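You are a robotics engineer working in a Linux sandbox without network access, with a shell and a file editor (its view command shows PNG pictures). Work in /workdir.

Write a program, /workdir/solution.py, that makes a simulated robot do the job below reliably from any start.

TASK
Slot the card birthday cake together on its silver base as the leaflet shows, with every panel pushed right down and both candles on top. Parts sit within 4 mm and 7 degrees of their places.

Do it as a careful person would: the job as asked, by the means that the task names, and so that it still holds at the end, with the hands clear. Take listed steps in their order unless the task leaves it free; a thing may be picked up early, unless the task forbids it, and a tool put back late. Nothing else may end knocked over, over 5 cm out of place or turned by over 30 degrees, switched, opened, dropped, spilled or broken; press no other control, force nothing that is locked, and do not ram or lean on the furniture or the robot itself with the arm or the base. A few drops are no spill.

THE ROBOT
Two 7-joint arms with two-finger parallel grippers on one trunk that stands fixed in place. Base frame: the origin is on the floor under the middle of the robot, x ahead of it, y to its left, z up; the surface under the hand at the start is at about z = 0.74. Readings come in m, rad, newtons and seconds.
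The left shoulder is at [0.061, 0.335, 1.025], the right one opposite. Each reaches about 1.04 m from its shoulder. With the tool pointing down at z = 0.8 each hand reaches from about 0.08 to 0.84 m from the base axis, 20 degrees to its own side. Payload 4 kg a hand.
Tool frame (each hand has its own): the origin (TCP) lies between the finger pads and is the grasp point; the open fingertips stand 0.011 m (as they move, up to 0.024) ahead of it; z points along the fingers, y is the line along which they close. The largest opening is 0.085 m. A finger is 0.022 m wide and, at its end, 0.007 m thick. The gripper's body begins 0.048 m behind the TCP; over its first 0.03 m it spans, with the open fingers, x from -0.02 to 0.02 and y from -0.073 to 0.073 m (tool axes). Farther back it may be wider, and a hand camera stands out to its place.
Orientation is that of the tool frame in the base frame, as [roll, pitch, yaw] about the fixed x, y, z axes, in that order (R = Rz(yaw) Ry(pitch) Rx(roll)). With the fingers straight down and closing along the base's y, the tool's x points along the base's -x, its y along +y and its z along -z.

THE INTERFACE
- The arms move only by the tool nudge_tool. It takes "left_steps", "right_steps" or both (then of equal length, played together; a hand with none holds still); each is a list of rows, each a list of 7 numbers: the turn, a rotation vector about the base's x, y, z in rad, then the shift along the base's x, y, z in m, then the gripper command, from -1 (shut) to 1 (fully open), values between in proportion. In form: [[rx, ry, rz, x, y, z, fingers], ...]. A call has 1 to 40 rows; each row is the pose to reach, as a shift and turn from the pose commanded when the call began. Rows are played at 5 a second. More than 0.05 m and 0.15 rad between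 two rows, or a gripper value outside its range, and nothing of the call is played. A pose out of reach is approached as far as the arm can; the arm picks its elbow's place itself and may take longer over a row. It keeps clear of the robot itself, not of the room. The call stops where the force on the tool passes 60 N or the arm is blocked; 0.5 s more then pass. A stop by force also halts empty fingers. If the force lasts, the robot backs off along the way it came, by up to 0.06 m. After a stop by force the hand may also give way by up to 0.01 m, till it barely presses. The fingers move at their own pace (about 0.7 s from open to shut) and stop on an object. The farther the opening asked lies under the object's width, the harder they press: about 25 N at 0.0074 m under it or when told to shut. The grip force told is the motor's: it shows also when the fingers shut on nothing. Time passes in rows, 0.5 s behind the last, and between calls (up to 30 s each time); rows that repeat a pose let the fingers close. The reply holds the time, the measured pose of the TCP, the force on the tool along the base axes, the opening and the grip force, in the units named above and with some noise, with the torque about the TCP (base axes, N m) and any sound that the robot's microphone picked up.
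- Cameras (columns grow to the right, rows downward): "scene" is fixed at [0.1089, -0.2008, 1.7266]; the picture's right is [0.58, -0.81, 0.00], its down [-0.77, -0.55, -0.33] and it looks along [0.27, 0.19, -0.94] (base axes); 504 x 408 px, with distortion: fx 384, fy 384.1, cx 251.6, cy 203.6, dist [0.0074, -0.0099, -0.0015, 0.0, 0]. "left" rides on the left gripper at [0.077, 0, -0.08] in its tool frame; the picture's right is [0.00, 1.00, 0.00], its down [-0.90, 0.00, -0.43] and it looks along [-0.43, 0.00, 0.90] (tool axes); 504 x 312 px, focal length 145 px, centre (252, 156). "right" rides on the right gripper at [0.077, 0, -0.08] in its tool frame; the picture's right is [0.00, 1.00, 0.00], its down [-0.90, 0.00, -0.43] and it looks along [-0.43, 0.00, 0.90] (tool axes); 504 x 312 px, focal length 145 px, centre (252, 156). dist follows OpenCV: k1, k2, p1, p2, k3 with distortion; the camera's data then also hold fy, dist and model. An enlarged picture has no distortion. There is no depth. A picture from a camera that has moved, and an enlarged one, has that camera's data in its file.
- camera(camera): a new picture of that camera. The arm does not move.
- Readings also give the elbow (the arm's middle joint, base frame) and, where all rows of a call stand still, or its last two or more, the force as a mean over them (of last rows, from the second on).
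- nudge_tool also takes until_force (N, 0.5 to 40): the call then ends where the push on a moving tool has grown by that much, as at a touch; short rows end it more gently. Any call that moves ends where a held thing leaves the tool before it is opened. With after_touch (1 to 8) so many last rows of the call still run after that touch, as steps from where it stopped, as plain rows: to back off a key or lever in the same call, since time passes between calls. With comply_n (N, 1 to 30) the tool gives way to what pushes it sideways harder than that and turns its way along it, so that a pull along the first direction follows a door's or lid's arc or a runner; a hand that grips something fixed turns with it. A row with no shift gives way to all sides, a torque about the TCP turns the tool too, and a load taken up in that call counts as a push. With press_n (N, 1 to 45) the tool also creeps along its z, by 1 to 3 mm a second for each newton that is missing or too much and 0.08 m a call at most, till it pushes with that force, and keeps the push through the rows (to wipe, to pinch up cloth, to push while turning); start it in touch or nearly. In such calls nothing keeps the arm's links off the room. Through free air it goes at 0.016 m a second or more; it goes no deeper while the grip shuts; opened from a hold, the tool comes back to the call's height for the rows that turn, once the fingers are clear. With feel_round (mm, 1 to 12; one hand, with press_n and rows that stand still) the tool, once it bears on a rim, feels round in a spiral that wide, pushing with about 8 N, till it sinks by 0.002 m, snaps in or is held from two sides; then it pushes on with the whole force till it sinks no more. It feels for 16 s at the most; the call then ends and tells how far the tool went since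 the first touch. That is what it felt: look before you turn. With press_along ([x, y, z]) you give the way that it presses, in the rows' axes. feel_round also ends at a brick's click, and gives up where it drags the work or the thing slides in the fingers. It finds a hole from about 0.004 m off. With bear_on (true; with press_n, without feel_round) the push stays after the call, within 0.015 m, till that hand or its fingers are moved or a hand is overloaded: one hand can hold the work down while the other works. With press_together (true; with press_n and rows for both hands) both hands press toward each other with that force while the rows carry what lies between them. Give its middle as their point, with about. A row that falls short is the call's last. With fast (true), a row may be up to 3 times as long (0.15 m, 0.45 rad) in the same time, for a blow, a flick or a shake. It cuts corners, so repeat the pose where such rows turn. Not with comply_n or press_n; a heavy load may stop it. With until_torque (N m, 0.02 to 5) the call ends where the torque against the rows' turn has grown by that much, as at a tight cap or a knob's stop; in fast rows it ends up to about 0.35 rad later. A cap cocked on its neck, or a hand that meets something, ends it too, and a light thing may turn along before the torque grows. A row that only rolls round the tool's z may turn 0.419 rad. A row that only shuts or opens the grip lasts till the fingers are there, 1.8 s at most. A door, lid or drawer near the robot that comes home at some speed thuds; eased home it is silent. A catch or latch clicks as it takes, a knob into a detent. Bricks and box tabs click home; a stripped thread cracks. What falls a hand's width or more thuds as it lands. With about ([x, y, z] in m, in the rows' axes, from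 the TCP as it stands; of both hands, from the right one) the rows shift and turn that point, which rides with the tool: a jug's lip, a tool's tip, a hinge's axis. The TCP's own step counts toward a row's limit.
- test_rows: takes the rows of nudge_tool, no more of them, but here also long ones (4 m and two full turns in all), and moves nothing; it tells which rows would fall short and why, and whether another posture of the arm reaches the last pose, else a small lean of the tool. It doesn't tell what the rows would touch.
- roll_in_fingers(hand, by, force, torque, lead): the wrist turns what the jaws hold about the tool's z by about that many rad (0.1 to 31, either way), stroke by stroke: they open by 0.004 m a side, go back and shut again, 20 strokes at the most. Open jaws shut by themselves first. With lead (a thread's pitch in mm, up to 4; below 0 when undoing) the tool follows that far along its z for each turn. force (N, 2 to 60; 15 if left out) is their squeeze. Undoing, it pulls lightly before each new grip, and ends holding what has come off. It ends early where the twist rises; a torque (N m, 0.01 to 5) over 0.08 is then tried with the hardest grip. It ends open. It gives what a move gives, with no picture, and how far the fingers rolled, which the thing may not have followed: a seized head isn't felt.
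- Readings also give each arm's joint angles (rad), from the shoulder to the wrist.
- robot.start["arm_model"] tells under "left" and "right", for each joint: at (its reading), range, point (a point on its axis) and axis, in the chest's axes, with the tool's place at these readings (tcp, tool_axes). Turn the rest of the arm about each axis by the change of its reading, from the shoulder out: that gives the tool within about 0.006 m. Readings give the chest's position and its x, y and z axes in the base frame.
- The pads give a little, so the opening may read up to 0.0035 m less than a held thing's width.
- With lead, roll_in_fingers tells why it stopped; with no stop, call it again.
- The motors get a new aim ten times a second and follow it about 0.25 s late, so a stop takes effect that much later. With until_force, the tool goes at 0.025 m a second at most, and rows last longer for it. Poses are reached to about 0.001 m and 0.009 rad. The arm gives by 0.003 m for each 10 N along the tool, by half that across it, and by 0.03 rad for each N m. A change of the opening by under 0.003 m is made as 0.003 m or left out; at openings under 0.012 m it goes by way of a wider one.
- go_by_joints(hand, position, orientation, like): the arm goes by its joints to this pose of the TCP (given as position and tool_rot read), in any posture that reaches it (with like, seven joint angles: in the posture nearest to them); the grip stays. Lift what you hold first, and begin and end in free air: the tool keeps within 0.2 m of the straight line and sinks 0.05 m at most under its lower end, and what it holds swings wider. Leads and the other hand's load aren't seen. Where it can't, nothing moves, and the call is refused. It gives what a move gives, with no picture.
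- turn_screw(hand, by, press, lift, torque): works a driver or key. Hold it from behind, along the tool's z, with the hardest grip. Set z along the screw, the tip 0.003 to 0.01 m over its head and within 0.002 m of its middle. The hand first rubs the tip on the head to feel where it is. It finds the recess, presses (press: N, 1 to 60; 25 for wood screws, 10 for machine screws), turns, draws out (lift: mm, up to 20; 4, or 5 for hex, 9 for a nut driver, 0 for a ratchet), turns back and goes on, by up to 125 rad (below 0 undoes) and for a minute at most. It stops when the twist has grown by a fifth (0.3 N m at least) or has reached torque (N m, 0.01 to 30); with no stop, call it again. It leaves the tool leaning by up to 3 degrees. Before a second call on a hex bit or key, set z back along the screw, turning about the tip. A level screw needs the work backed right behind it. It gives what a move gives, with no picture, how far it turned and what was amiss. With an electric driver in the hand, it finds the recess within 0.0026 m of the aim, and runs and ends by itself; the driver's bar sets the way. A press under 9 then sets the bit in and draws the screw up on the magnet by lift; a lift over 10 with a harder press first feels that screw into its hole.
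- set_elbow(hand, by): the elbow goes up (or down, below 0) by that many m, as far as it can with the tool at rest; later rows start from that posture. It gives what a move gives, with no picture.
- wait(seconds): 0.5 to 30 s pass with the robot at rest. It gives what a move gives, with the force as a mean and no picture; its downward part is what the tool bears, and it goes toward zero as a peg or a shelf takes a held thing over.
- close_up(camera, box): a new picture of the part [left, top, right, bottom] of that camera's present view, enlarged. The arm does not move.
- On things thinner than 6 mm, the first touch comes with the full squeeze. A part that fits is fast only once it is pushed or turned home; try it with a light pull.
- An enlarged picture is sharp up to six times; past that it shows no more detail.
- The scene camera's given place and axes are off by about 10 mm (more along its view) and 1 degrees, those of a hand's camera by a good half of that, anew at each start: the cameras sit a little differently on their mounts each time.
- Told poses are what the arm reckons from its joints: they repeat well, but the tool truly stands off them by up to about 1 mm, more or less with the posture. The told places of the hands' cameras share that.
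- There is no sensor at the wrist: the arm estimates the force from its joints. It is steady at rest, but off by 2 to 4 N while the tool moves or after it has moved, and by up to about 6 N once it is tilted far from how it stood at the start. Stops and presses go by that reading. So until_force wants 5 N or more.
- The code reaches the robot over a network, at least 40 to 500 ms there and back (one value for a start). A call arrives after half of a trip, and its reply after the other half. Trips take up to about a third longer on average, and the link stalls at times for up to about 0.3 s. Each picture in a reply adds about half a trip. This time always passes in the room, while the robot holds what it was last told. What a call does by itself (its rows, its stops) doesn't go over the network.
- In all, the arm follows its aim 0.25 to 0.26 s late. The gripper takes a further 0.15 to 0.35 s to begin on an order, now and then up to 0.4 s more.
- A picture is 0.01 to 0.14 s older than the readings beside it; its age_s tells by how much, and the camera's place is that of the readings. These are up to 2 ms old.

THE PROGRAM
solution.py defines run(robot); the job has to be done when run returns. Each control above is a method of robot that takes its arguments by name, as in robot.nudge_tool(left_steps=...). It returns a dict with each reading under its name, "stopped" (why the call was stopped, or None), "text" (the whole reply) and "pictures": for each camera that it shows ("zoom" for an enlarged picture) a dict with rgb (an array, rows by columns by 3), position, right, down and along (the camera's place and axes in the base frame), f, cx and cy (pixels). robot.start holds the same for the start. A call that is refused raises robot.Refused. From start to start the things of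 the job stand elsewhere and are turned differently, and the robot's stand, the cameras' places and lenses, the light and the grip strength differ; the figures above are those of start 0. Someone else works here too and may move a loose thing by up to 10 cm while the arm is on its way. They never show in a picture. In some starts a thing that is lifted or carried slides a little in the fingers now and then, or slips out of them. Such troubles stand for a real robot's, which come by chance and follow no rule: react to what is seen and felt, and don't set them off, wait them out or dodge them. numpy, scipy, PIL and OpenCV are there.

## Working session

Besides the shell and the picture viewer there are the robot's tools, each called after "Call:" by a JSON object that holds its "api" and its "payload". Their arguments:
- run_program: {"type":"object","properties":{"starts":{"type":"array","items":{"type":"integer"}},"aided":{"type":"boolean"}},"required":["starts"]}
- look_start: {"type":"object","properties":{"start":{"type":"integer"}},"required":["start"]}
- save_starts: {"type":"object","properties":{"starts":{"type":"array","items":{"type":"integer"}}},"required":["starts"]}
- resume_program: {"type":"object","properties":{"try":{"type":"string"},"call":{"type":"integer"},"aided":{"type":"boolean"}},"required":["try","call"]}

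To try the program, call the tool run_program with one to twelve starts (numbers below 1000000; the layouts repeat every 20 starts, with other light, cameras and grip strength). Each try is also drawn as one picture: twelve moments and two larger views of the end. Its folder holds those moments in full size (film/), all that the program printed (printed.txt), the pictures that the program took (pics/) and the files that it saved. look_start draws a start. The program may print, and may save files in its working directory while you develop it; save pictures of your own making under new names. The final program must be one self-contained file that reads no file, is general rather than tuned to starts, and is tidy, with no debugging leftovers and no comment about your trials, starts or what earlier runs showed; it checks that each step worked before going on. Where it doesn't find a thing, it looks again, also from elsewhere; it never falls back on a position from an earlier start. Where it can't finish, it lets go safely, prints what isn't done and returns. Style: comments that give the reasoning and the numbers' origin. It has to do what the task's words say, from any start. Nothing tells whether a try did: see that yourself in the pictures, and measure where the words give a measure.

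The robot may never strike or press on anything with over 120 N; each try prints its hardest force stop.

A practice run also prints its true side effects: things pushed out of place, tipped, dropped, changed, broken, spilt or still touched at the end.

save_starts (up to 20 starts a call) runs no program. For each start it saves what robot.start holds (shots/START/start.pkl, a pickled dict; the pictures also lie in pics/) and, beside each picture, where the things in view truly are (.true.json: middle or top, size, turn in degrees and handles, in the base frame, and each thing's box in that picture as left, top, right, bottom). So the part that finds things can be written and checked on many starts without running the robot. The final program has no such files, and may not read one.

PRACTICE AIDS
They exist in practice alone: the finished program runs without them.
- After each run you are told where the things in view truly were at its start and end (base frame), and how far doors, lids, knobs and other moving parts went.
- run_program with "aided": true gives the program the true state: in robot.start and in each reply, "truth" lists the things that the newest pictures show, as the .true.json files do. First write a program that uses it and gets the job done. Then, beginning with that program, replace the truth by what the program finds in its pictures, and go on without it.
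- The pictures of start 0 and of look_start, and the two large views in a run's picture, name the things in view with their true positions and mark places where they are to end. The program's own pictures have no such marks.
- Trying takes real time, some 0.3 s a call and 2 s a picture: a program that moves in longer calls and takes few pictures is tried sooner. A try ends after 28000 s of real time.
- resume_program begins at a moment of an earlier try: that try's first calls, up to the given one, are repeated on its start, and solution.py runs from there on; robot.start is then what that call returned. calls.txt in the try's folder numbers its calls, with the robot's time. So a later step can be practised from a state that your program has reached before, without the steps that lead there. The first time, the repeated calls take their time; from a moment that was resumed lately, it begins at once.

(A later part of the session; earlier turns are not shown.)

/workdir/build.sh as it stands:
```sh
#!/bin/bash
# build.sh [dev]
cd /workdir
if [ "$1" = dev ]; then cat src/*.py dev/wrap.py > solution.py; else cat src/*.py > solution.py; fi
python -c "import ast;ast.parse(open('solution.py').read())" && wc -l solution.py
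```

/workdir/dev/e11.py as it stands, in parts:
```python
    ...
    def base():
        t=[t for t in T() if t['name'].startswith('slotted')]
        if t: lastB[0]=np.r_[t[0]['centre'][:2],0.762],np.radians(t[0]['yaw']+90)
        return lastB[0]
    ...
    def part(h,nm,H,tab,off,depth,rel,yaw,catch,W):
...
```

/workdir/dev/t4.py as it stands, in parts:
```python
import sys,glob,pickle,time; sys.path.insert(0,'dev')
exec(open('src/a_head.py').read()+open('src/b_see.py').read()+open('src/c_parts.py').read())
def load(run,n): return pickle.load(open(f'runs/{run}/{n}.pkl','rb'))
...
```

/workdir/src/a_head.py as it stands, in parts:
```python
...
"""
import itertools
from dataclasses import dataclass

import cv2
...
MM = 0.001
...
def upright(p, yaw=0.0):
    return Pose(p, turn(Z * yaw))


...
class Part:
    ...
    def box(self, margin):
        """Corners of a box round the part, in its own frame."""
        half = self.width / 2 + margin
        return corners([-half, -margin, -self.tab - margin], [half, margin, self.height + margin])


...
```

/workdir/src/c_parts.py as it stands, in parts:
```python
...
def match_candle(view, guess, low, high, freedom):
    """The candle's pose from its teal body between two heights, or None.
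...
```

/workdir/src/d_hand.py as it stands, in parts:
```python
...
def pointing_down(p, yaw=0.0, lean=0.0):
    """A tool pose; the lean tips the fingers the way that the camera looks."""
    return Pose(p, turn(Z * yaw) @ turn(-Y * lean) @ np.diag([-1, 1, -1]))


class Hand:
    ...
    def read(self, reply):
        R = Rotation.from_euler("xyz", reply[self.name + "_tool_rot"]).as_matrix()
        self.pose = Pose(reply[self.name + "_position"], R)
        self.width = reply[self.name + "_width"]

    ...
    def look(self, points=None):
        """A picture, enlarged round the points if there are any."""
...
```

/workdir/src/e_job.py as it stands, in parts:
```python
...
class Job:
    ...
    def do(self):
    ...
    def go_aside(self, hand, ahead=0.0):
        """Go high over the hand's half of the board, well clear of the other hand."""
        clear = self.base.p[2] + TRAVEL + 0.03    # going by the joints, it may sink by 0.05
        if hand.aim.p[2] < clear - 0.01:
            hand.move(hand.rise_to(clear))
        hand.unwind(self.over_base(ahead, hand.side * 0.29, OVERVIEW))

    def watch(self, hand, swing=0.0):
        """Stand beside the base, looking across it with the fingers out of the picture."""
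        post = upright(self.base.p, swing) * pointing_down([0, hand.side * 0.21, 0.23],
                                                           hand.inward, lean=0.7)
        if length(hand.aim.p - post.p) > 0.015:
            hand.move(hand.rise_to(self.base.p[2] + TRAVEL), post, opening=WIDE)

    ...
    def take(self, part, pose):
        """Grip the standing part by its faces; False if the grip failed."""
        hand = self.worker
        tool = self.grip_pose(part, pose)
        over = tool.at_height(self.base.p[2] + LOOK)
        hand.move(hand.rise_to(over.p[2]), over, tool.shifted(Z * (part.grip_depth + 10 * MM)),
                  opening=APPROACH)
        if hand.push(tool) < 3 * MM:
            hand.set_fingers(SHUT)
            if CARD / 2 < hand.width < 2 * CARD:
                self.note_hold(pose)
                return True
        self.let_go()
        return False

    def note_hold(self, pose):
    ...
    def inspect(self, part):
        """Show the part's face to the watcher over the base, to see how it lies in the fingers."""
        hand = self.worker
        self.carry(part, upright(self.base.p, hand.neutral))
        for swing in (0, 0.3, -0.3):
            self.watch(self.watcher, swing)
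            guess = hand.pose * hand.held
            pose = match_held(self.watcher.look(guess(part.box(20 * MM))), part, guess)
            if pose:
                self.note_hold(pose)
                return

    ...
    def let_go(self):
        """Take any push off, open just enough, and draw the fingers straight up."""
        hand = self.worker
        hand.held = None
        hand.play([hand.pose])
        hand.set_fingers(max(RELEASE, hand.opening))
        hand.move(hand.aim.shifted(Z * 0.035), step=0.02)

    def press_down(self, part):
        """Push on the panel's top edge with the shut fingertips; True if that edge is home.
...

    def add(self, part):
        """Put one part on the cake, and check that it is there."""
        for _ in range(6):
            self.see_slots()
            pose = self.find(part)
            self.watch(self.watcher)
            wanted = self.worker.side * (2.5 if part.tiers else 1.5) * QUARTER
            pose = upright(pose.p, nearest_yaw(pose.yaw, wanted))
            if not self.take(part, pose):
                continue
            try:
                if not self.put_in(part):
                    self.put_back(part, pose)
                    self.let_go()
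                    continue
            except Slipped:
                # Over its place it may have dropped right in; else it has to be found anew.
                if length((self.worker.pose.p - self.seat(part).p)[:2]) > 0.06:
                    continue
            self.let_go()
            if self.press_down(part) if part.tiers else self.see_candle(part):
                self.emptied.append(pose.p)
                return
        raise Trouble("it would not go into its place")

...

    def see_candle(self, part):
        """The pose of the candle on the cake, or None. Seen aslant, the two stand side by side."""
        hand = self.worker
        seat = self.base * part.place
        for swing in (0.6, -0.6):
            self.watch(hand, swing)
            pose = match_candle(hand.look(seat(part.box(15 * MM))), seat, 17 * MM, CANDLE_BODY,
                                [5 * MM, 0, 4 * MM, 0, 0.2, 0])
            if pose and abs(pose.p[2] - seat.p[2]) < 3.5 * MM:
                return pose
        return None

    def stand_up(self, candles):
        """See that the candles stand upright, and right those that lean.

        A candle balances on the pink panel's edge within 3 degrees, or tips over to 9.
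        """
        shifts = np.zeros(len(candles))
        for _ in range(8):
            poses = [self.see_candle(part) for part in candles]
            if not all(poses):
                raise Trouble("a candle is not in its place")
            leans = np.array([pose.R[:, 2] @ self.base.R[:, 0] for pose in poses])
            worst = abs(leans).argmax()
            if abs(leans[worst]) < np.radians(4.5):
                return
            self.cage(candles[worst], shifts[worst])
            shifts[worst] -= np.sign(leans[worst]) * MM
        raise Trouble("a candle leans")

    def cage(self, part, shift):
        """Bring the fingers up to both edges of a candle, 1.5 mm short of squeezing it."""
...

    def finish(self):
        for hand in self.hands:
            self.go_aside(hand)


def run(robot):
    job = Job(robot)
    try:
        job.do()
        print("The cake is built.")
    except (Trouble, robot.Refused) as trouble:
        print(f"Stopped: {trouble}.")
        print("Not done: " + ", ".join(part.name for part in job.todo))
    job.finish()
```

```bash
cd /workdir; python dev/summ.py 027; tail -22 runs/027_start28/log.txt | cut -c1-160; tail -12 runs/027_start27/log.txt | cut -c1-200
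```

```text
== 027_start27 t=437 Stopped: the right hand did not get there: out of reach. | Not done: candle, candle | Traceback (most recent call last): |   File "<frozen runpy>", line 203
   taps 1 1 2 1 1 1 1 1 1 1 2 | press 0.2 0.2 -0.1 0.0 -0.1 -1.1 -1.4 -1.1 -1.3 -1.4 | lean  | held 7.3
    436.9 TEXT #259 right hand out of reach, approached as far as the arm can: row 8 (row 8: joint 6 at its end (1 is at the shoulder); short by 0.02 m and 0.122 rad)
    436.9 TROUBLE #259 the right hand did not get there: out of reach
    437.7 TEXT #260 right hand out of reach, approached as far as the arm can: row 1 (row 1: joint 6 at its end (1 is at the shoulder); short by 0.01 m and 0.0 rad)
    437.7 TROUBLE #260 the right hand did not get there: out of reach
== 027_start28 t=173 Stopped: it was not found standing on the board. | Not done: medium pink panel, medium pink panel, low pink panel, low pink panel, tall cream panel, med
   taps 1 | press -0.7 | lean  | held 7.3
    116.5 STOP #59 stopped in row 10 (left hand): the held thing left the tool; the commanded pose is now the measured one
    116.5 TEXT #59 heard: thud
    116.5 TROUBLE #59 it slipped out of the fingers
    129.7 #66 match_standing None 
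    132.2 #68 match_standing None 
    134.9 #70 match_standing None 
    146.5 #77 match_standing None 
    149.0 #79 match_standing None 
    151.6 #81 match_standing None 
    160.8 #88 match_standing None 
    163.3 #90 match_standing None 
    166.0 #92 match_standing None 
    168.3 TROUBLE #94 it was not found standing on the board
== 027_start34 t=489 The cake is built.
   taps 1 1 1 1 1 1 1 1 1 1 1 1 | press -0.6 -0.3 -0.5 -0.8 -0.6 -0.5 -0.6 -0.7 -0.6 -0.8 | lean -0.5 -0.9 -0.7 -0.8 | held 7.3
 129.7 #66 match_standing None 
 132.2 #68 match_standing None 
 134.9 #70 match_standing None 
 139.4 #71 unwind right off [-0.4, 0.3, 0.1] q [0.316, 0.489, 0.368, 1.182, -0.166, 1.501, 0.026] 
 139.4 #72 survey medium pink panel [([3.0, 166.0], 141)] 
 143.8 #74 unwind left off [0.2, -0.4, 0.4] q [0.168, 0.325, 0.161, 1.412, -0.052, 1.407, -0.005] 
 143.8 #75 survey medium pink panel [([-76.0, 290.0], -90), ([-131.0, 290.0], -90), ([-14.0, 241.0], 97)] 
 146.5 #77 match_standing None 
 149.0 #79 match_standing None 
 151.6 #81 match_standing None 
 153.5 #82 unwind right off [-0.3, 0.2, -0.1] q [0.223, 0.33, 0.15, 1.407, -0.047, 1.407, -0.073] 
 153.5 #83 survey medium pink panel [] 
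 158.0 #85 unwind left off [-0.1, -0.0, 0.2] q [0.229, 0.593, 0.379, 1.007, -0.206, 1.578, 0.087] 
 158.0 #86 survey medium pink panel [([-74.0, 290.0], -90), ([-128.0, 290.0], -90), ([-3.0, 242.0], -85)] 
 160.8 #88 match_standing None 
 163.3 #90 match_standing None 
 166.0 #92 match_standing None 
 168.3 #93 unwind right off [0.5, -0.5, -0.3] q [0.274, 0.6, 0.382, 0.997, -0.216, 1.583, 0.04] 
 168.3 #94 survey medium pink panel [([5.0, 157.0], 132)] 
 168.3 TROUBLE #94 it was not found standing on the board
 172.1 #96 unwind left off [-0.1, 0.4, -0.2] q [0.248, 0.48, 0.349, 1.194, -0.162, 1.492, 0.077] 
 173.4 #97 unwind right off [-0.3, -0.0, 0.7] q [0.318, 0.487, 0.382, 1.183, -0.18, 1.503, 0.031] 
 424.9 #250 track_base moved [0.23, -0.03] yaw 0.38 err [0.6, -0.7, 0.4] tyaw -90.0 ttilt 0 
 426.0 #252 track_base moved [-0.02, 0.05] yaw 0.38 err [0.6, -0.6, 0.4] tyaw -90.0 ttilt 0 
 428.7 #253 push short 3.4 lat [0.59, 0.38] F [1.1, 0.6, 3.3]  
 428.7 #253 note [0.0, 0.0] False 
 430.5 #254 push short 0.1 lat [0.1, -0.02] F [-0.2, 0.1, 0.5]  
 430.5 #254 note [0.0, -1.0] True 
 431.5 #255 push short -0.1 lat [0.2, 0.08] F [-1.8, -0.2, 0.4]  
 431.5 #255 lower  True 
 436.9 TEXT #259 right hand out of reach, approached as far as the arm can: row 8 (row 8: joint 6 at its end (1 is at the shoulder); short by 0.02 m and 0.122 rad)
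 436.9 TROUBLE #259 the right hand did not get there: out of reach
 437.7 TEXT #260 right hand out of reach, approached as far as the arm can: row 1 (row 1: joint 6 at its end (1 is at the shoulder); short by 0.01 m and 0.0 rad)
 437.7 TROUBLE #260 the right hand did not get there: out of reach
```

View /workdir/runs/027_start28/film.png

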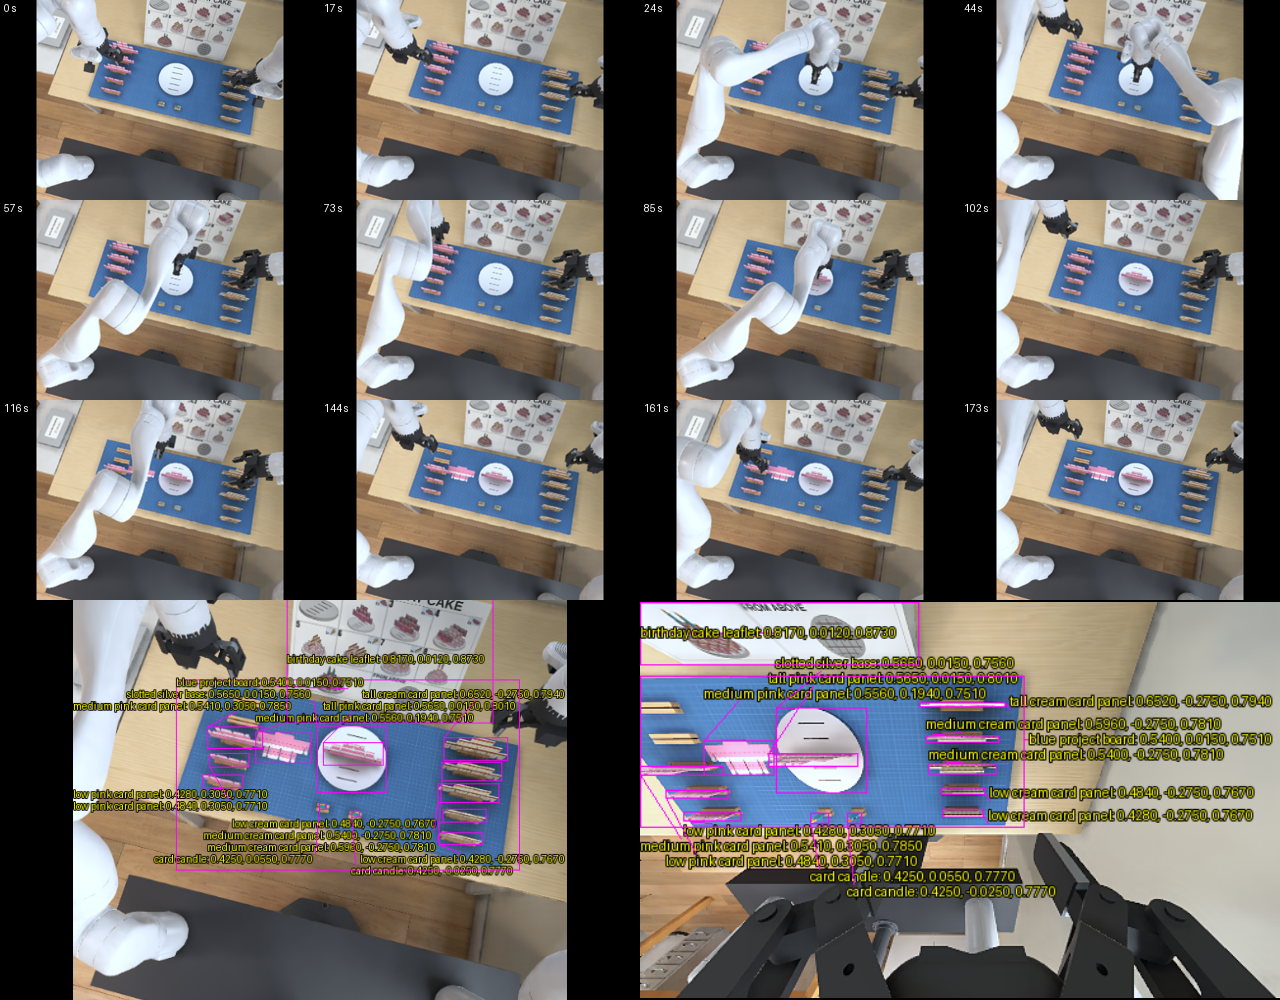

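```bash
cd /workdir; python - <<'EOF'
p='src/e_job.py'; s=open(p).read()
s=s.replace('''        post = upright(self.base.p, swing) * pointing_down([0, hand.side * 0.21, 0.23],
                                                           hand.inward, lean=0.7)
''','''        beside = pointing_down([0, hand.side * 0.21, 0.23], hand.inward, lean=0.7)
        post = upright(self.base.p, hand.side * swing) * beside
''')
s=s.replace("for swing in (0, 0.3, -0.3):","for swing in (0, 0.25):")
a=s.index('    def see_candle'); b=s.index('    def stand_up')
s=s[:a]+'''    def see_candle(self, part):
        """The pose of the candle on the cake, or None.

        From its own side, its lowest 25 mm show against the tall cream panel.
        """
        seat = self.base * part.place
        hand = max(self.hands, key=lambda hand: hand.side * seat.p[1])
        hand = max(self.hands, key=lambda hand: hand.side * part.place.p[1])
        for swing in (0, 0.25):
            self.watch(hand, swing)
            pose = match_candle(hand.look(seat(part.box(15 * MM))), seat, 0, 25 * MM,
                                [5 * MM, 0, 4 * MM, 0, 0.2, 0])
            if pose and abs(pose.p[2] - seat.p[2]) < 3.5 * MM:
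                return pose
        return None

'''.replace("        hand = max(self.hands, key=lambda hand: hand.side * seat.p[1])\n","")+s[b:]
s=s.replace('''            self.let_go()
            if self.press_down(part) if part.tiers else self.see_candle(part):
''','''            self.let_go()
            if self.is_home(part):
''')
s=s.replace('''    def add(self, part):''','''    def is_home(self, part):
        """Check the part just let go: a panel by pushing it down, a candle by sight."""
        if part.tiers:
            return self.press_down(part)
        self.watch(self.worker)
        return self.see_candle(part) is not None

    def add(self, part):''')
s=s.replace('''            self.cage(candles[worst], shifts[worst])
''','''            self.cage(candles[worst], shifts[worst])
            self.watch(self.worker)
''')
a=s.index('    def finish(self)')
s=s[:a]+'''    def finish(self):
        """Take both hands clear. What one still holds is first set down, on a free spot."""
        for hand in self.hands:
            with suppress(Trouble, self.robot.Refused):
                self.go_aside(hand)


def run(robot):
    job = Job(robot)
    try:
        job.do()
        print("The cake is built.")
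    except (Trouble, robot.Refused) as trouble:
        print(f"Stopped: {trouble}.")
        print("Not done: " + ", ".join(part.name for part in job.todo))
    job.finish()
'''
open(p,'w').write(s)
p='src/a_head.py'; s=open(p).read()
s=s.replace("import itertools\n","import itertools\nfrom contextlib import suppress\n")
open(p,'w').write(s)
EOF
./build.sh dev
```

```text
1177 solution.py
```

Call:
{"api": "run_program", "payload": {"starts": [100,101,102,103,104,105,106,107,108,109,110,111]}}

```text
start 100: the program ran to its end; ended at 577 s after 281 calls; force stops 0; side effects: none; picture: runs/028_start100/film.png
truly, at the start (base frame, m): low pink card panel middle [0.378, 0.255, 0.771], turned -90.0 degrees; medium pink card panel middle [0.547, 0.255, 0.785], turned -90.0 degrees; tall pink card panel middle [0.603, 0.255, 0.798], turned -90.0 degrees; medium pink card panel middle [0.491, 0.255, 0.785], turned -90.0 degrees; low pink card panel middle [0.434, 0.255, 0.771], turned -90.0 degrees; low cream card panel middle [0.434, -0.325, 0.767], turned -90.0 degrees; medium cream card panel middle [0.49, -0.325, 0.781], turned -90.0 degrees; tall cream card panel middle [0.602, -0.325, 0.794], turned -90.0 degrees; medium cream card panel middle [0.546, -0.325, 0.781], turned -90.0 degrees; low cream card panel middle [0.378, -0.325, 0.767], turned -90.0 degrees; card candle middle [0.375, 0.005, 0.777], turned -90.0 degrees; card candle middle [0.375, -0.075, 0.777], turned -90.0 degrees; slotted silver base middle [0.515, -0.035, 0.756], turned -90.0 degrees; blue project board middle [0.49, -0.035, 0.751], turned -90.0 degrees; birthday cake leaflet middle [0.793, -0.01, 0.873], turned -95.0 degrees
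truly, at the end (base frame, m): low pink card panel middle [0.456, -0.035, 0.774], turned -90.0 degrees; medium pink card panel middle [0.545, -0.035, 0.788], turned -90.0 degrees; tall pink card panel middle [0.514, -0.035, 0.801], turned -90.0 degrees; medium pink card panel middle [0.484, -0.035, 0.788], turned -90.0 degrees; low pink card panel middle [0.572, -0.036, 0.774], turned -90.0 degrees; low cream card panel middle [0.515, 0.023, 0.779], turned 0.0 degrees; medium cream card panel middle [0.514, -0.065, 0.793], turned 0.0 degrees; tall cream card panel middle [0.515, -0.035, 0.806], turned 0.0 degrees; medium cream card panel middle [0.515, -0.005, 0.793], turned 0.0 degrees; low cream card panel middle [0.514, -0.093, 0.779], turned 0.0 degrees; card candle middle [0.515, -0.05, 0.862], turned 180.0 degrees; card candle middle [0.515, -0.02, 0.862], turned -180.0 degrees; slotted silver base middle [0.515, -0.035, 0.756], turned -90.0 degrees; blue project board middle [0.49, -0.035, 0.751], turned -90.0 degrees; birthday cake leaflet middle [0.793, -0.01, 0.873], turned -95.0 degrees
The cake is built.

start 101: the program ran to its end; ended at 543 s after 282 calls; force stops 0; side effects: none; picture: runs/028_start101/film.png
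truly, at the start (base frame, m): low pink card panel middle [0.328, 0.305, 0.771], turned -90.0 degrees; medium pink card panel middle [0.497, 0.305, 0.785], turned -90.0 degrees; tall pink card panel middle [0.553, 0.305, 0.798], turned -90.0 degrees; medium pink card panel middle [0.441, 0.305, 0.785], turned -90.0 degrees; low pink card panel middle [0.384, 0.305, 0.771], turned -90.0 degrees; low cream card panel middle [0.384, -0.275, 0.767], turned -90.0 degrees; medium cream card panel middle [0.44, -0.275, 0.781], turned -90.0 degrees; tall cream card panel middle [0.552, -0.275, 0.794], turned -90.0 degrees; medium cream card panel middle [0.496, -0.275, 0.781], turned -90.0 degrees; low cream card panel middle [0.328, -0.275, 0.767], turned -90.0 degrees; card candle middle [0.325, 0.055, 0.777], turned -90.0 degrees; card candle middle [0.325, -0.025, 0.777], turned -90.0 degrees; slotted silver base middle [0.465, 0.015, 0.756], turned -90.0 degrees; blue project board middle [0.44, 0.015, 0.751], turned -90.0 degrees; birthday cake leaflet middle [0.76, 0.061, 0.873], turned -88.0 degrees
truly, at the end (base frame, m): low pink card panel middle [0.405, 0.015, 0.774], turned -90.0 degrees; medium pink card panel middle [0.493, 0.015, 0.788], turned -90.0 degrees; tall pink card panel middle [0.463, 0.015, 0.801], turned -90.0 degrees; medium pink card panel middle [0.433, 0.015, 0.788], turned -90.0 degrees; low pink card panel middle [0.521, 0.015, 0.774], turned -90.0 degrees; low cream card panel middle [0.462, 0.073, 0.779], turned 0.0 degrees; medium cream card panel middle [0.463, -0.015, 0.793], turned 0.0 degrees; tall cream card panel middle [0.462, 0.015, 0.806], turned 0.0 degrees; medium cream card panel middle [0.462, 0.045, 0.793], turned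 0.0 degrees; low cream card panel middle [0.463, -0.043, 0.779], turned 0.0 degrees; card candle middle [0.463, 0.0, 0.862], turned -180.0 degrees; card candle middle [0.463, 0.03, 0.862], turned -180.0 degrees; slotted silver base middle [0.463, 0.015, 0.756], turned -90.0 degrees; blue project board middle [0.44, 0.015, 0.751], turned -90.0 degrees; birthday cake leaflet middle [0.76, 0.061, 0.873], turned -88.0 degrees
The cake is built.

start 102: the program ran to its end; ended at 535 s after 301 calls; force stops 0; side effects: none; picture: runs/028_start102/film.png
truly, at the start (base frame, m): low pink card panel middle [0.328, 0.305, 0.771], turned -90.0 degrees; medium pink card panel middle [0.497, 0.305, 0.785], turned -90.0 degrees; tall pink card panel middle [0.553, 0.305, 0.798], turned -90.0 degrees; medium pink card panel middle [0.441, 0.305, 0.785], turned -90.0 degrees; low pink card panel middle [0.384, 0.305, 0.771], turned -90.0 degrees; low cream card panel middle [0.384, -0.275, 0.767], turned -90.0 degrees; medium cream card panel middle [0.44, -0.275, 0.781], turned -90.0 degrees; tall cream card panel middle [0.552, -0.275, 0.794], turned -90.0 degrees; medium cream card panel middle [0.496, -0.275, 0.781], turned -90.0 degrees; low cream card panel middle [0.328, -0.275, 0.767], turned -90.0 degrees; card candle middle [0.325, 0.055, 0.777], turned -90.0 degrees; card candle middle [0.325, -0.025, 0.777], turned -90.0 degrees; birthday cake leaflet middle [0.751, -0.096, 0.873], turned -83.0 degrees; slotted silver base middle [0.465, 0.015, 0.756], turned -90.0 degrees; blue project board middle [0.44, 0.015, 0.751], turned -90.0 degrees
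truly, at the end (base frame, m): low pink card panel middle [0.406, 0.016, 0.774], turned -90.0 degrees; medium pink card panel middle [0.494, 0.015, 0.788], turned -90.0 degrees; tall pink card panel middle [0.464, 0.016, 0.801], turned -90.0 degrees; medium pink card panel middle [0.434, 0.016, 0.788], turned -90.0 degrees; low pink card panel middle [0.522, 0.015, 0.774], turned -90.0 degrees; low cream card panel middle [0.464, 0.073, 0.779], turned -1.0 degrees; medium cream card panel middle [0.464, -0.015, 0.793], turned -1.0 degrees; tall cream card panel middle [0.464, 0.015, 0.806], turned 0.0 degrees; medium cream card panel middle [0.465, 0.045, 0.793], turned -1.0 degrees; low cream card panel middle [0.464, -0.043, 0.779], turned -1.0 degrees; card candle middle [0.464, 0.03, 0.862], turned -180.0 degrees; card candle middle [0.464, 0.001, 0.862], turned 180.0 degrees; birthday cake leaflet middle [0.751, -0.096, 0.873], turned -83.0 degrees; slotted silver base middle [0.464, 0.015, 0.756], turned -90.0 degrees; blue project board middle [0.44, 0.015, 0.751], turned -90.0 degrees
The cake is built.

start 103: the program ran to its end; ended at 584 s after 282 calls; force stops 0; side effects: none; picture: runs/028_start103/film.png
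truly, at the start (base frame, m): low pink card panel middle [0.328, 0.305, 0.771], turned -90.0 degrees; medium pink card panel middle [0.497, 0.305, 0.785], turned -90.0 degrees; tall pink card panel middle [0.553, 0.305, 0.798], turned -90.0 degrees; medium pink card panel middle [0.441, 0.305, 0.785], turned -90.0 degrees; low pink card panel middle [0.384, 0.305, 0.771], turned -90.0 degrees; low cream card panel middle [0.384, -0.275, 0.767], turned -90.0 degrees; medium cream card panel middle [0.44, -0.275, 0.781], turned -90.0 degrees; tall cream card panel middle [0.552, -0.275, 0.794], turned -90.0 degrees; medium cream card panel middle [0.496, -0.275, 0.781], turned -90.0 degrees; low cream card panel middle [0.328, -0.275, 0.767], turned -90.0 degrees; card candle middle [0.325, 0.055, 0.777], turned -90.0 degrees; card candle middle [0.325, -0.025, 0.777], turned -90.0 degrees; birthday cake leaflet middle [0.747, -0.07, 0.873], turned -98.0 degrees; slotted silver base middle [0.465, 0.015, 0.756], turned -90.0 degrees; blue project board middle [0.44, 0.015, 0.751], turned -90.0 degrees
truly, at the end (base frame, m): low pink card panel middle [0.408, 0.015, 0.774], turned -90.0 degrees; medium pink card panel middle [0.496, 0.015, 0.788], turned -90.0 degrees; tall pink card panel middle [0.466, 0.015, 0.802], turned -90.0 degrees; medium pink card panel middle [0.436, 0.015, 0.788], turned -90.0 degrees; low pink card panel middle [0.524, 0.015, 0.774], turned -90.0 degrees; low cream card panel middle [0.466, 0.073, 0.779], turned 0.0 degrees; medium cream card panel middle [0.466, -0.015, 0.793], turned 0.0 degrees; tall cream card panel middle [0.466, 0.015, 0.806], turned 0.0 degrees; medium cream card panel middle [0.466, 0.045, 0.793], turned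 0.0 degrees; low cream card panel middle [0.466, -0.043, 0.779], turned 0.0 degrees; card candle middle [0.467, 0.03, 0.862], turned 180.0 degrees; card candle middle [0.467, 0.0, 0.862], turned 180.0 degrees; birthday cake leaflet middle [0.747, -0.07, 0.873], turned -98.0 degrees; slotted silver base middle [0.466, 0.015, 0.756], turned -90.0 degrees; blue project board middle [0.44, 0.015, 0.751], turned -90.0 degrees
The cake is built.

start 104: the program ran to its end; ended at 583 s after 282 calls; force stops 0; side effects: none; picture: runs/028_start104/film.png
truly, at the start (base frame, m): low pink card panel middle [0.278, 0.355, 0.771], turned -90.0 degrees; medium pink card panel middle [0.447, 0.355, 0.785], turned -90.0 degrees; tall pink card panel middle [0.503, 0.355, 0.798], turned -90.0 degrees; medium pink card panel middle [0.391, 0.355, 0.785], turned -90.0 degrees; low pink card panel middle [0.334, 0.355, 0.771], turned -90.0 degrees; low cream card panel middle [0.334, -0.225, 0.767], turned -90.0 degrees; medium cream card panel middle [0.39, -0.225, 0.781], turned -90.0 degrees; tall cream card panel middle [0.502, -0.225, 0.794], turned -90.0 degrees; medium cream card panel middle [0.446, -0.225, 0.781], turned -90.0 degrees; low cream card panel middle [0.278, -0.225, 0.767], turned -90.0 degrees; card candle middle [0.275, 0.105, 0.777], turned -90.0 degrees; card candle middle [0.275, 0.025, 0.777], turned -90.0 degrees; slotted silver base middle [0.415, 0.065, 0.756], turned -90.0 degrees; blue project board middle [0.39, 0.065, 0.751], turned -90.0 degrees; birthday cake leaflet middle [0.684, 0.133, 0.873], turned -90.0 degrees; pack of backing boards middle [0.55, 0.755, 0.749], turned -2.0 degrees
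truly, at the end (base frame, m): low pink card panel middle [0.36, 0.065, 0.774], turned -89.0 degrees; medium pink card panel middle [0.448, 0.066, 0.788], turned -89.0 degrees; tall pink card panel middle [0.418, 0.066, 0.801], turned -89.0 degrees; medium pink card panel middle [0.388, 0.065, 0.788], turned -89.0 degrees; low pink card panel middle [0.476, 0.066, 0.774], turned -89.0 degrees; low cream card panel middle [0.417, 0.124, 0.779], turned 0.0 degrees; medium cream card panel middle [0.418, 0.036, 0.793], turned 0.0 degrees; tall cream card panel middle [0.418, 0.066, 0.806], turned 0.0 degrees; medium cream card panel middle [0.417, 0.096, 0.793], turned 0.0 degrees; low cream card panel middle [0.418, 0.008, 0.779], turned 0.0 degrees; card candle middle [0.418, 0.051, 0.862], turned -180.0 degrees; card candle middle [0.417, 0.081, 0.862], turned -180.0 degrees; birthday cake leaflet middle [0.684, 0.133, 0.873], turned -90.0 degrees; slotted silver base middle [0.417, 0.065, 0.756], turned -90.0 degrees; blue project board middle [0.39, 0.065, 0.751], turned -90.0 degrees
The cake is built.

start 105: the program ran to its end; ended at 147 s after 93 calls; force stops 0; side effects: none; picture: runs/028_start105/film.png
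truly, at the start (base frame, m): low pink card panel middle [0.278, 0.255, 0.771], turned -90.0 degrees; medium pink card panel middle [0.447, 0.255, 0.785], turned -90.0 degrees; tall pink card panel middle [0.503, 0.255, 0.798], turned -90.0 degrees; medium pink card panel middle [0.391, 0.255, 0.785], turned -90.0 degrees; low pink card panel middle [0.334, 0.255, 0.771], turned -90.0 degrees; low cream card panel middle [0.334, -0.325, 0.767], turned -90.0 degrees; medium cream card panel middle [0.39, -0.325, 0.781], turned -90.0 degrees; tall cream card panel middle [0.502, -0.325, 0.794], turned -90.0 degrees; medium cream card panel middle [0.446, -0.325, 0.781], turned -90.0 degrees; low cream card panel middle [0.278, -0.325, 0.767], turned -90.0 degrees; card candle middle [0.275, 0.005, 0.777], turned -90.0 degrees; card candle middle [0.275, -0.075, 0.777], turned -90.0 degrees; birthday cake leaflet middle [0.688, 0.094, 0.873], turned -94.0 degrees; slotted silver base middle [0.415, -0.035, 0.756], turned -90.0 degrees; blue project board middle [0.39, -0.035, 0.751], turned -90.0 degrees
truly, at the end (base frame, m): low pink card panel middle [0.278, 0.255, 0.771], turned -90.0 degrees; medium pink card panel middle [0.447, 0.255, 0.785], turned -90.0 degrees; tall pink card panel middle [0.407, 0.074, 0.76], turned -94.0 degrees; medium pink card panel middle [0.391, 0.255, 0.785], turned -90.0 degrees; low pink card panel middle [0.334, 0.255, 0.771], turned -90.0 degrees; low cream card panel middle [0.334, -0.325, 0.767], turned -90.0 degrees; medium cream card panel middle [0.39, -0.325, 0.781], turned -90.0 degrees; tall cream card panel middle [0.502, -0.325, 0.794], turned -90.0 degrees; medium cream card panel middle [0.446, -0.325, 0.781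], turned -90.0 degrees; low cream card panel middle [0.278, -0.325, 0.767], turned -90.0 degrees; card candle middle [0.275, 0.005, 0.777], turned -90.0 degrees; card candle middle [0.275, -0.075, 0.777], turned -90.0 degrees; birthday cake leaflet middle [0.688, 0.094, 0.873], turned -94.0 degrees; slotted silver base middle [0.415, -0.035, 0.756], turned -90.0 degrees; blue project board middle [0.39, -0.035, 0.751], turned -90.0 degrees
Stopped: it was not found standing on the board.
Not done: tall pink panel, medium pink panel, medium pink panel, low pink panel, low pink panel, tall cream panel, medium cream panel, medium cream panel, low cream panel, low cream panel, candle, candle

start 106: the program ran to its end; ended at 562 s after 330 calls; force stops 0; side effects: none; picture: runs/028_start106/film.png
truly, at the start (base frame, m): low pink card panel middle [0.328, 0.255, 0.771], turned -90.0 degrees; medium pink card panel middle [0.497, 0.255, 0.785], turned -90.0 degrees; tall pink card panel middle [0.553, 0.255, 0.798], turned -90.0 degrees; medium pink card panel middle [0.441, 0.255, 0.785], turned -90.0 degrees; low pink card panel middle [0.384, 0.255, 0.771], turned -90.0 degrees; low cream card panel middle [0.384, -0.325, 0.767], turned -90.0 degrees; medium cream card panel middle [0.44, -0.325, 0.781], turned -90.0 degrees; tall cream card panel middle [0.552, -0.325, 0.794], turned -90.0 degrees; medium cream card panel middle [0.496, -0.325, 0.781], turned -90.0 degrees; low cream card panel middle [0.328, -0.325, 0.767], turned -90.0 degrees; card candle middle [0.325, 0.005, 0.777], turned -90.0 degrees; card candle middle [0.325, -0.075, 0.777], turned -90.0 degrees; slotted silver base middle [0.465, -0.035, 0.756],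 turned -90.0 degrees; blue project board middle [0.44, -0.035, 0.751], turned -90.0 degrees; birthday cake leaflet middle [0.732, -0.032, 0.873], turned -87.0 degrees
truly, at the end (base frame, m): low pink card panel middle [0.408, -0.035, 0.774], turned -90.0 degrees; medium pink card panel middle [0.496, -0.036, 0.788], turned -90.0 degrees; tall pink card panel middle [0.465, -0.035, 0.801], turned -91.0 degrees; medium pink card panel middle [0.436, -0.035, 0.788], turned -90.0 degrees; low pink card panel middle [0.524, -0.036, 0.774], turned -90.0 degrees; low cream card panel middle [0.466, 0.023, 0.779], turned 0.0 degrees; medium cream card panel middle [0.465, -0.065, 0.793], turned 0.0 degrees; tall cream card panel middle [0.466, -0.035, 0.806], turned 0.0 degrees; medium cream card panel middle [0.466, -0.005, 0.793], turned 0.0 degrees; low cream card panel middle [0.465, -0.093, 0.779], turned 0.0 degrees; card candle middle [0.466, -0.05, 0.862], turned 180.0 degrees; card candle middle [0.466, -0.02, 0.862], turned 180.0 degrees; slotted silver base middle [0.465, -0.035, 0.756], turned -90.0 degrees; blue project board middle [0.44, -0.035, 0.751], turned -90.0 degrees
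The cake is built.

start 107: the program ran to its end; ended at 540 s after 286 calls; force stops 0; side effects: none; picture: runs/028_start107/film.png
truly, at the start (base frame, m): low pink card panel middle [0.428, 0.305, 0.771], turned -90.0 degrees; medium pink card panel middle [0.597, 0.305, 0.785], turned -90.0 degrees; tall pink card panel middle [0.653, 0.305, 0.798], turned -90.0 degrees; medium pink card panel middle [0.541, 0.305, 0.785], turned -90.0 degrees; low pink card panel middle [0.484, 0.305, 0.771], turned -90.0 degrees; low cream card panel middle [0.484, -0.275, 0.767], turned -90.0 degrees; medium cream card panel middle [0.54, -0.275, 0.781], turned -90.0 degrees; tall cream card panel middle [0.652, -0.275, 0.794], turned -90.0 degrees; medium cream card panel middle [0.596, -0.275, 0.781], turned -90.0 degrees; low cream card panel middle [0.428, -0.275, 0.767], turned -90.0 degrees; card candle middle [0.425, 0.055, 0.777], turned -90.0 degrees; card candle middle [0.425, -0.025, 0.777], turned -90.0 degrees; slotted silver base middle [0.565, 0.015, 0.756], turned -90.0 degrees; blue project board middle [0.54, 0.015, 0.751], turned -90.0 degrees
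truly, at the end (base frame, m): low pink card panel middle [0.507, 0.016, 0.774], turned -90.0 degrees; medium pink card panel middle [0.595, 0.016, 0.788], turned -90.0 degrees; tall pink card panel middle [0.565, 0.016, 0.801], turned -90.0 degrees; medium pink card panel middle [0.535, 0.016, 0.788], turned -90.0 degrees; low pink card panel middle [0.623, 0.016, 0.774], turned -90.0 degrees; low cream card panel middle [0.565, 0.074, 0.779], turned 0.0 degrees; medium cream card panel middle [0.565, -0.014, 0.793], turned 0.0 degrees; tall cream card panel middle [0.565, 0.016, 0.806], turned 0.0 degrees; medium cream card panel middle [0.565, 0.046, 0.793], turned 0.0 degrees; low cream card panel middle [0.565, -0.042, 0.779], turned 0.0 degrees; card candle middle [0.565, 0.001, 0.862], turned 179.0 degrees; card candle middle [0.564, 0.031, 0.862], turned 180.0 degrees; slotted silver base middle [0.565, 0.016, 0.756], turned -90.0 degrees; blue project board middle [0.54, 0.015, 0.751], turned -90.0 degrees; birthday cake leaflet middle [0.851, -0.047, 0.873], turned -95.0 degrees
The cake is built.

start 108: the program ran to its end; ended at 543 s after 282 calls; force stops 0; side effects: none; picture: runs/028_start108/film.png
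truly, at the start (base frame, m): low pink card panel middle [0.428, 0.305, 0.771], turned -90.0 degrees; medium pink card panel middle [0.597, 0.305, 0.785], turned -90.0 degrees; tall pink card panel middle [0.653, 0.305, 0.798], turned -90.0 degrees; medium pink card panel middle [0.541, 0.305, 0.785], turned -90.0 degrees; low pink card panel middle [0.484, 0.305, 0.771], turned -90.0 degrees; low cream card panel middle [0.484, -0.275, 0.767], turned -90.0 degrees; medium cream card panel middle [0.54, -0.275, 0.781], turned -90.0 degrees; tall cream card panel middle [0.652, -0.275, 0.794], turned -90.0 degrees; medium cream card panel middle [0.596, -0.275, 0.781], turned -90.0 degrees; low cream card panel middle [0.428, -0.275, 0.767], turned -90.0 degrees; card candle middle [0.425, 0.055, 0.777], turned -90.0 degrees; card candle middle [0.425, -0.025, 0.777], turned -90.0 degrees; slotted silver base middle [0.565, 0.015, 0.756], turned -90.0 degrees; blue project board middle [0.54, 0.015, 0.751], turned -90.0 degrees; birthday cake leaflet middle [0.817, 0.012, 0.873], turned -90.0 degrees
truly, at the end (base frame, m): low pink card panel middle [0.505, 0.015, 0.774], turned -89.0 degrees; medium pink card panel middle [0.593, 0.016, 0.788], turned -89.0 degrees; tall pink card panel middle [0.563, 0.015, 0.801], turned -89.0 degrees; medium pink card panel middle [0.533, 0.015, 0.788], turned -89.0 degrees; low pink card panel middle [0.621, 0.016, 0.774], turned -89.0 degrees; low cream card panel middle [0.563, 0.073, 0.779], turned 0.0 degrees; medium cream card panel middle [0.564, -0.015, 0.793], turned 1.0 degrees; tall cream card panel middle [0.563, 0.015, 0.806], turned 1.0 degrees; medium cream card panel middle [0.563, 0.045, 0.793], turned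 0.0 degrees; low cream card panel middle [0.564, -0.043, 0.779], turned 1.0 degrees; card candle middle [0.563, 0.0, 0.862], turned -180.0 degrees; card candle middle [0.563, 0.03, 0.862], turned -179.0 degrees; slotted silver base middle [0.563, 0.015, 0.756], turned -89.0 degrees; blue project board middle [0.54, 0.015, 0.751], turned -90.0 degrees; birthday cake leaflet middle [0.817, 0.012, 0.873], turned -90.0 degrees
The cake is built.

start 109: the program ran to its end; ended at 541 s after 280 calls; force stops 0; side effects: none; picture: runs/028_start109/film.png
truly, at the start (base frame, m): low pink card panel middle [0.328, 0.305, 0.771], turned -90.0 degrees; medium pink card panel middle [0.497, 0.305, 0.785], turned -90.0 degrees; tall pink card panel middle [0.553, 0.305, 0.798], turned -90.0 degrees; medium pink card panel middle [0.441, 0.305, 0.785], turned -90.0 degrees; low pink card panel middle [0.384, 0.305, 0.771], turned -90.0 degrees; low cream card panel middle [0.384, -0.275, 0.767], turned -90.0 degrees; medium cream card panel middle [0.44, -0.275, 0.781], turned -90.0 degrees; tall cream card panel middle [0.552, -0.275, 0.794], turned -90.0 degrees; medium cream card panel middle [0.496, -0.275, 0.781], turned -90.0 degrees; low cream card panel middle [0.328, -0.275, 0.767], turned -90.0 degrees; card candle middle [0.325, 0.055, 0.777], turned -90.0 degrees; card candle middle [0.325, -0.025, 0.777], turned -90.0 degrees; slotted silver base middle [0.465, 0.015, 0.756], turned -90.0 degrees; blue project board middle [0.44, 0.015, 0.751], turned -90.0 degrees; birthday cake leaflet middle [0.744, 0.026, 0.873], turned -84.0 degrees
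truly, at the end (base frame, m): low pink card panel middle [0.408, 0.015, 0.774], turned -90.0 degrees; medium pink card panel middle [0.496, 0.015, 0.788], turned -90.0 degrees; tall pink card panel middle [0.466, 0.015, 0.801], turned -90.0 degrees; medium pink card panel middle [0.436, 0.015, 0.788], turned -90.0 degrees; low pink card panel middle [0.524, 0.015, 0.774], turned -90.0 degrees; low cream card panel middle [0.466, 0.073, 0.779], turned 0.0 degrees; medium cream card panel middle [0.465, -0.015, 0.793], turned 0.0 degrees; tall cream card panel middle [0.466, 0.015, 0.806], turned 0.0 degrees; medium cream card panel middle [0.466, 0.045, 0.793], turned 0.0 degrees; low cream card panel middle [0.465, -0.043, 0.779], turned 0.0 degrees; card candle middle [0.466, 0.0, 0.862], turned 180.0 degrees; card candle middle [0.466, 0.03, 0.862], turned 180.0 degrees; slotted silver base middle [0.466, 0.015, 0.756], turned -90.0 degrees; blue project board middle [0.44, 0.015, 0.751], turned -90.0 degrees
The cake is built.

start 110: the program ran to its end; ended at 396 s after 208 calls; force stops 0; side effects: none; picture: runs/028_start110/film.png
truly, at the start (base frame, m): low pink card panel middle [0.428, 0.255, 0.771], turned -90.0 degrees; medium pink card panel middle [0.597, 0.255, 0.785], turned -90.0 degrees; tall pink card panel middle [0.653, 0.255, 0.798], turned -90.0 degrees; medium pink card panel middle [0.541, 0.255, 0.785], turned -90.0 degrees; low pink card panel middle [0.484, 0.255, 0.771], turned -90.0 degrees; low cream card panel middle [0.484, -0.325, 0.767], turned -90.0 degrees; medium cream card panel middle [0.54, -0.325, 0.781], turned -90.0 degrees; tall cream card panel middle [0.652, -0.325, 0.794],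 turned -90.0 degrees; medium cream card panel middle [0.596, -0.325, 0.781], turned -90.0 degrees; low cream card panel middle [0.428, -0.325, 0.767], turned -90.0 degrees; card candle middle [0.425, 0.005, 0.777], turned -90.0 degrees; card candle middle [0.425, -0.075, 0.777], turned -90.0 degrees; slotted silver base middle [0.565, -0.035, 0.756], turned -90.0 degrees; blue project board middle [0.54, -0.035, 0.751], turned -90.0 degrees
truly, at the end (base frame, m): low pink card panel middle [0.428, 0.255, 0.771], turned -90.0 degrees; medium pink card panel middle [0.577, 0.259, 0.763], turned -90.0 degrees; tall pink card panel middle [0.565, -0.035, 0.801], turned -90.0 degrees; medium pink card panel middle [0.595, -0.035, 0.788], turned -90.0 degrees; low pink card panel middle [0.484, 0.255, 0.771], turned -90.0 degrees; low cream card panel middle [0.484, -0.325, 0.767], turned -90.0 degrees; medium cream card panel middle [0.54, -0.325, 0.781], turned -90.0 degrees; tall cream card panel middle [0.652, -0.325, 0.794], turned -90.0 degrees; medium cream card panel middle [0.596, -0.325, 0.781], turned -90.0 degrees; low cream card panel middle [0.428, -0.325, 0.767], turned -90.0 degrees; card candle middle [0.425, 0.005, 0.777], turned -90.0 degrees; card candle middle [0.425, -0.075, 0.777], turned -90.0 degrees; slotted silver base middle [0.565, -0.035, 0.756], turned -90.0 degrees; birthday cake leaflet middle [0.859, -0.118, 0.873], turned -78.0 degrees; blue project board middle [0.54, -0.035, 0.751], turned -90.0 degrees
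Stopped: it would not go into its place.
Not done: medium pink panel, low pink panel, low pink panel, tall cream panel, medium cream panel, medium cream panel, low cream panel, low cream panel, candle, candle

start 111: the program ran to its end; ended at 505 s after 280 calls; force stops 0; side effects: none; picture: runs/028_start111/film.png
truly, at the start (base frame, m): low pink card panel middle [0.328, 0.205, 0.771], turned -90.0 degrees; medium pink card panel middle [0.497, 0.205, 0.785], turned -90.0 degrees; tall pink card panel middle [0.553, 0.205, 0.798], turned -90.0 degrees; medium pink card panel middle [0.441, 0.205, 0.785], turned -90.0 degrees; low pink card panel middle [0.384, 0.205, 0.771], turned -90.0 degrees; low cream card panel middle [0.384, -0.375, 0.767], turned -90.0 degrees; medium cream card panel middle [0.44, -0.375, 0.781], turned -90.0 degrees; tall cream card panel middle [0.552, -0.375, 0.794], turned -90.0 degrees; medium cream card panel middle [0.496, -0.375, 0.781], turned -90.0 degrees; low cream card panel middle [0.328, -0.375, 0.767], turned -90.0 degrees; card candle middle [0.325, -0.045, 0.777], turned -90.0 degrees; card candle middle [0.325, -0.125, 0.777], turned -90.0 degrees; birthday cake leaflet middle [0.765, -0.023, 0.873], turned -76.0 degrees; slotted silver base middle [0.465, -0.085, 0.756], turned -90.0 degrees; blue project board middle [0.44, -0.085, 0.751], turned -90.0 degrees
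truly, at the end (base frame, m): low pink card panel middle [0.409, -0.084, 0.774], turned -90.0 degrees; medium pink card panel middle [0.497, -0.085, 0.788], turned -90.0 degrees; tall pink card panel middle [0.467, -0.085, 0.801], turned -90.0 degrees; medium pink card panel middle [0.437, -0.084, 0.788], turned -90.0 degrees; low pink card panel middle [0.525, -0.085, 0.774], turned -90.0 degrees; low cream card panel middle [0.467, -0.027, 0.779], turned 0.0 degrees; medium cream card panel middle [0.467, -0.115, 0.793], turned 0.0 degrees; tall cream card panel middle [0.467, -0.085, 0.806], turned 0.0 degrees; medium cream card panel middle [0.467, -0.055, 0.793], turned 0.0 degrees; low cream card panel middle [0.467, -0.143, 0.779], turned 0.0 degrees; card candle middle [0.468, -0.07, 0.862], turned 180.0 degrees; card candle middle [0.468, -0.1, 0.862], turned 180.0 degrees; slotted silver base middle [0.467, -0.085, 0.756], turned -90.0 degrees; blue project board middle [0.44, -0.085, 0.751], turned -90.0 degrees; birthday cake leaflet middle [0.765, -0.023, 0.873], turned -76.0 degrees
The cake is built.
```

```bash
cd /workdir; cp -r src old/src_v3; python dev/summ.py 028
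```

```text
== 028_start100 t=576 The cake is built.
   taps 1 1 1 1 1 1 1 1 1 1 2 1 | press -0.7 -0.7 -0.9 -1.1 -0.7 -0.7 -0.8 -0.8 -0.8 -0.7 | lean 0.4 -0.1 -0.0 -0.2 | held 9.2
== 028_start101 t=543 The cake is built.
   taps 1 1 2 2 1 1 1 1 1 1 1 1 | press -0.3 -0.3 -0.2 -0.3 -0.2 -0.5 -0.6 -0.1 0.0 -0.2 | lean -0.1 0.1 0.4 0.1 | held 8.8
== 028_start102 t=535 The cake is built.
   taps 1 1 1 2 1 1 1 1 1 1 2 1 | press -1.1 -1.3 -1.2 -1.3 -1.2 -1.1 -1.2 -1.1 -0.9 -1.1 | lean 0.9 1.0 8.9 1.0 0.1 0.2 | held 7.9
    446.0 STOP #249 stopped in row 5 (right hand): the held thing left the tool; the commanded pose is now the measured one
    446.0 TROUBLE #249 it slipped out of the fingers
    525.0 #296 cage candle None 
== 028_start103 t=583 The cake is built.
   taps 1 1 2 1 1 1 1 1 1 1 2 1 | press -1.0 -1.0 -1.1 -0.9 -0.9 -1.0 -1.3 -1.0 -1.4 -1.1 | lean 0.8 0.4 0.9 0.8 | held 9.4
== 028_start104 t=582 The cake is built.
   taps 1 1 1 2 1 1 1 1 1 1 1 2 | press -2.1 -2.2 -2.1 -2.2 -2.0 -2.0 -1.7 -1.7 -1.8 -1.7 | lean 0.0 0.0 0.1 -0.1 | held 9.4
== 028_start105 t=147 Stopped: it was not found standing on the board. | Not done: tall pink panel, medium pink panel, medium pink panel, low pink panel, low pink panel, tall
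   taps  | press -6.3 | lean  | held 0.0
     72.6 STOP #37 stopped in row 12 (left hand): the held thing left the tool; the commanded pose is now the measured one
     72.6 TEXT #37 heard: thud
     72.6 TROUBLE #37 it slipped out of the fingers
     80.6 #43 press_down tall pink panel False 
     92.7 #50 match_standing None 
     94.9 #52 match_standing None 
     98.1 #54 match_standing None 
    101.3 #56 match_standing None 
    103.4 #58 match_standing None 
    112.4 #65 match_standing None 
    114.6 #67 match_standing None 
    117.8 #69 match_standing None 
    121.0 #71 match_standing None 
    123.2 #73 match_standing None 
    130.6 #80 match_standing None 
    132.7 #82 match_standing None 
    135.9 #84 match_standing None 
    139.1 #86 match_standing None 
    141.3 #88 match_standing None 
    143.1 TROUBLE #90 it was not found standing on the board
== 028_start106 t=561 The cake is built.
   taps 0x 1 1 1 2 1 1 1 1 1 1x 1 5x 3 1 | press -1.5 -1.4 -1.6 -1.5 -1.6 -1.1 -1.1 -1.2 -1.3 -1.2 | lean 1.0 5.5 0.4 5.5 -0.0 0.0 | held 10.6
     84.0 #43 match_held from guess [1.9, -0.6, -6.7] tilt 1.0  
    424.4 #245 match_held from guess [-0.6, 0.2, -4.8] tilt -7.4  
    473.5 #276 match_held from guess [1.2, 0.0, -0.8] tilt -0.3  
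    508.6 STOP #297 stopped in row 5 (right hand): the held thing left the tool; the commanded pose is now the measured one
    508.6 TROUBLE #297 it slipped out of the fingers
    552.2 #325 cage candle None 
== 028_start107 t=539 The cake is built.
   taps 1 1 1 1 1 1 1 1 1 1 4 4 | press -0.6 -0.6 -0.4 -0.6 -0.5 0.3 0.2 0.2 0.4 0.1 | lean 1.2 -3.0 0.4 -3.0 | held 9.1
== 028_start108 t=542 The cake is built.
   taps 1 1 1 1 3 1 1 1 1 1 1 1 | press -0.7 -0.8 -0.5 -0.4 -0.6 -0.7 -1.2 -1.1 -1.1 -0.8 | lean 0.2 -0.0 -0.1 -0.1 | held 8.7
== 028_start109 t=540 The cake is built.
   taps 1 1 1 1 1 1 1 1 1 1 1 1 | press -0.9 -0.9 -0.8 -1.1 -0.7 -0.3 -0.7 -0.4 -0.8 -0.8 | lean -0.1 -0.0 0.0 -0.1 | held 8.4
== 028_start110 t=395 Stopped: it would not go into its place. | Not done: medium pink panel, low pink panel, low pink panel, tall cream panel, medium cream panel, medium cre
   taps 0x 2 1 | press -1.8 -1.6 | lean  | held 15.0
     87.0 #43 match_held from guess [0.4, -0.8, -3.2] tilt 0.0  
    130.9 STOP #69 stopped in row 5 (left hand): the held thing left the tool; the commanded pose is now the measured one
    130.9 TROUBLE #69 it slipped out of the fingers
    182.8 #98 match_standing None 
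    185.4 #100 match_standing None 
    187.8 #102 match_standing None 
    213.2 #116 take medium pink panel False 
    239.7 #129 take medium pink panel False 
    266.3 #142 take medium pink panel False 
    280.8 #149 match_standing None 
    283.8 #151 match_standing None 
    286.2 #153 match_standing None 
    312.3 #167 take medium pink panel False 
    328.4 #174 match_standing None 
    330.9 #176 match_standing None 
    333.4 #178 match_standing None 
    358.5 #192 take medium pink panel False 
    385.3 #205 take medium pink panel False 
    385.3 TROUBLE #205 it would not go into its place
== 028_start111 t=504 The cake is built.
   taps 1 1 1 1 1 1 1 1 1 1 1 1 | press -1.1 -1.2 -1.1 -1.1 -1.2 -0.8 -0.6 -0.5 -0.7 -0.5 | lean 0.2 0.2 0.3 0.2 | held 7.7
```

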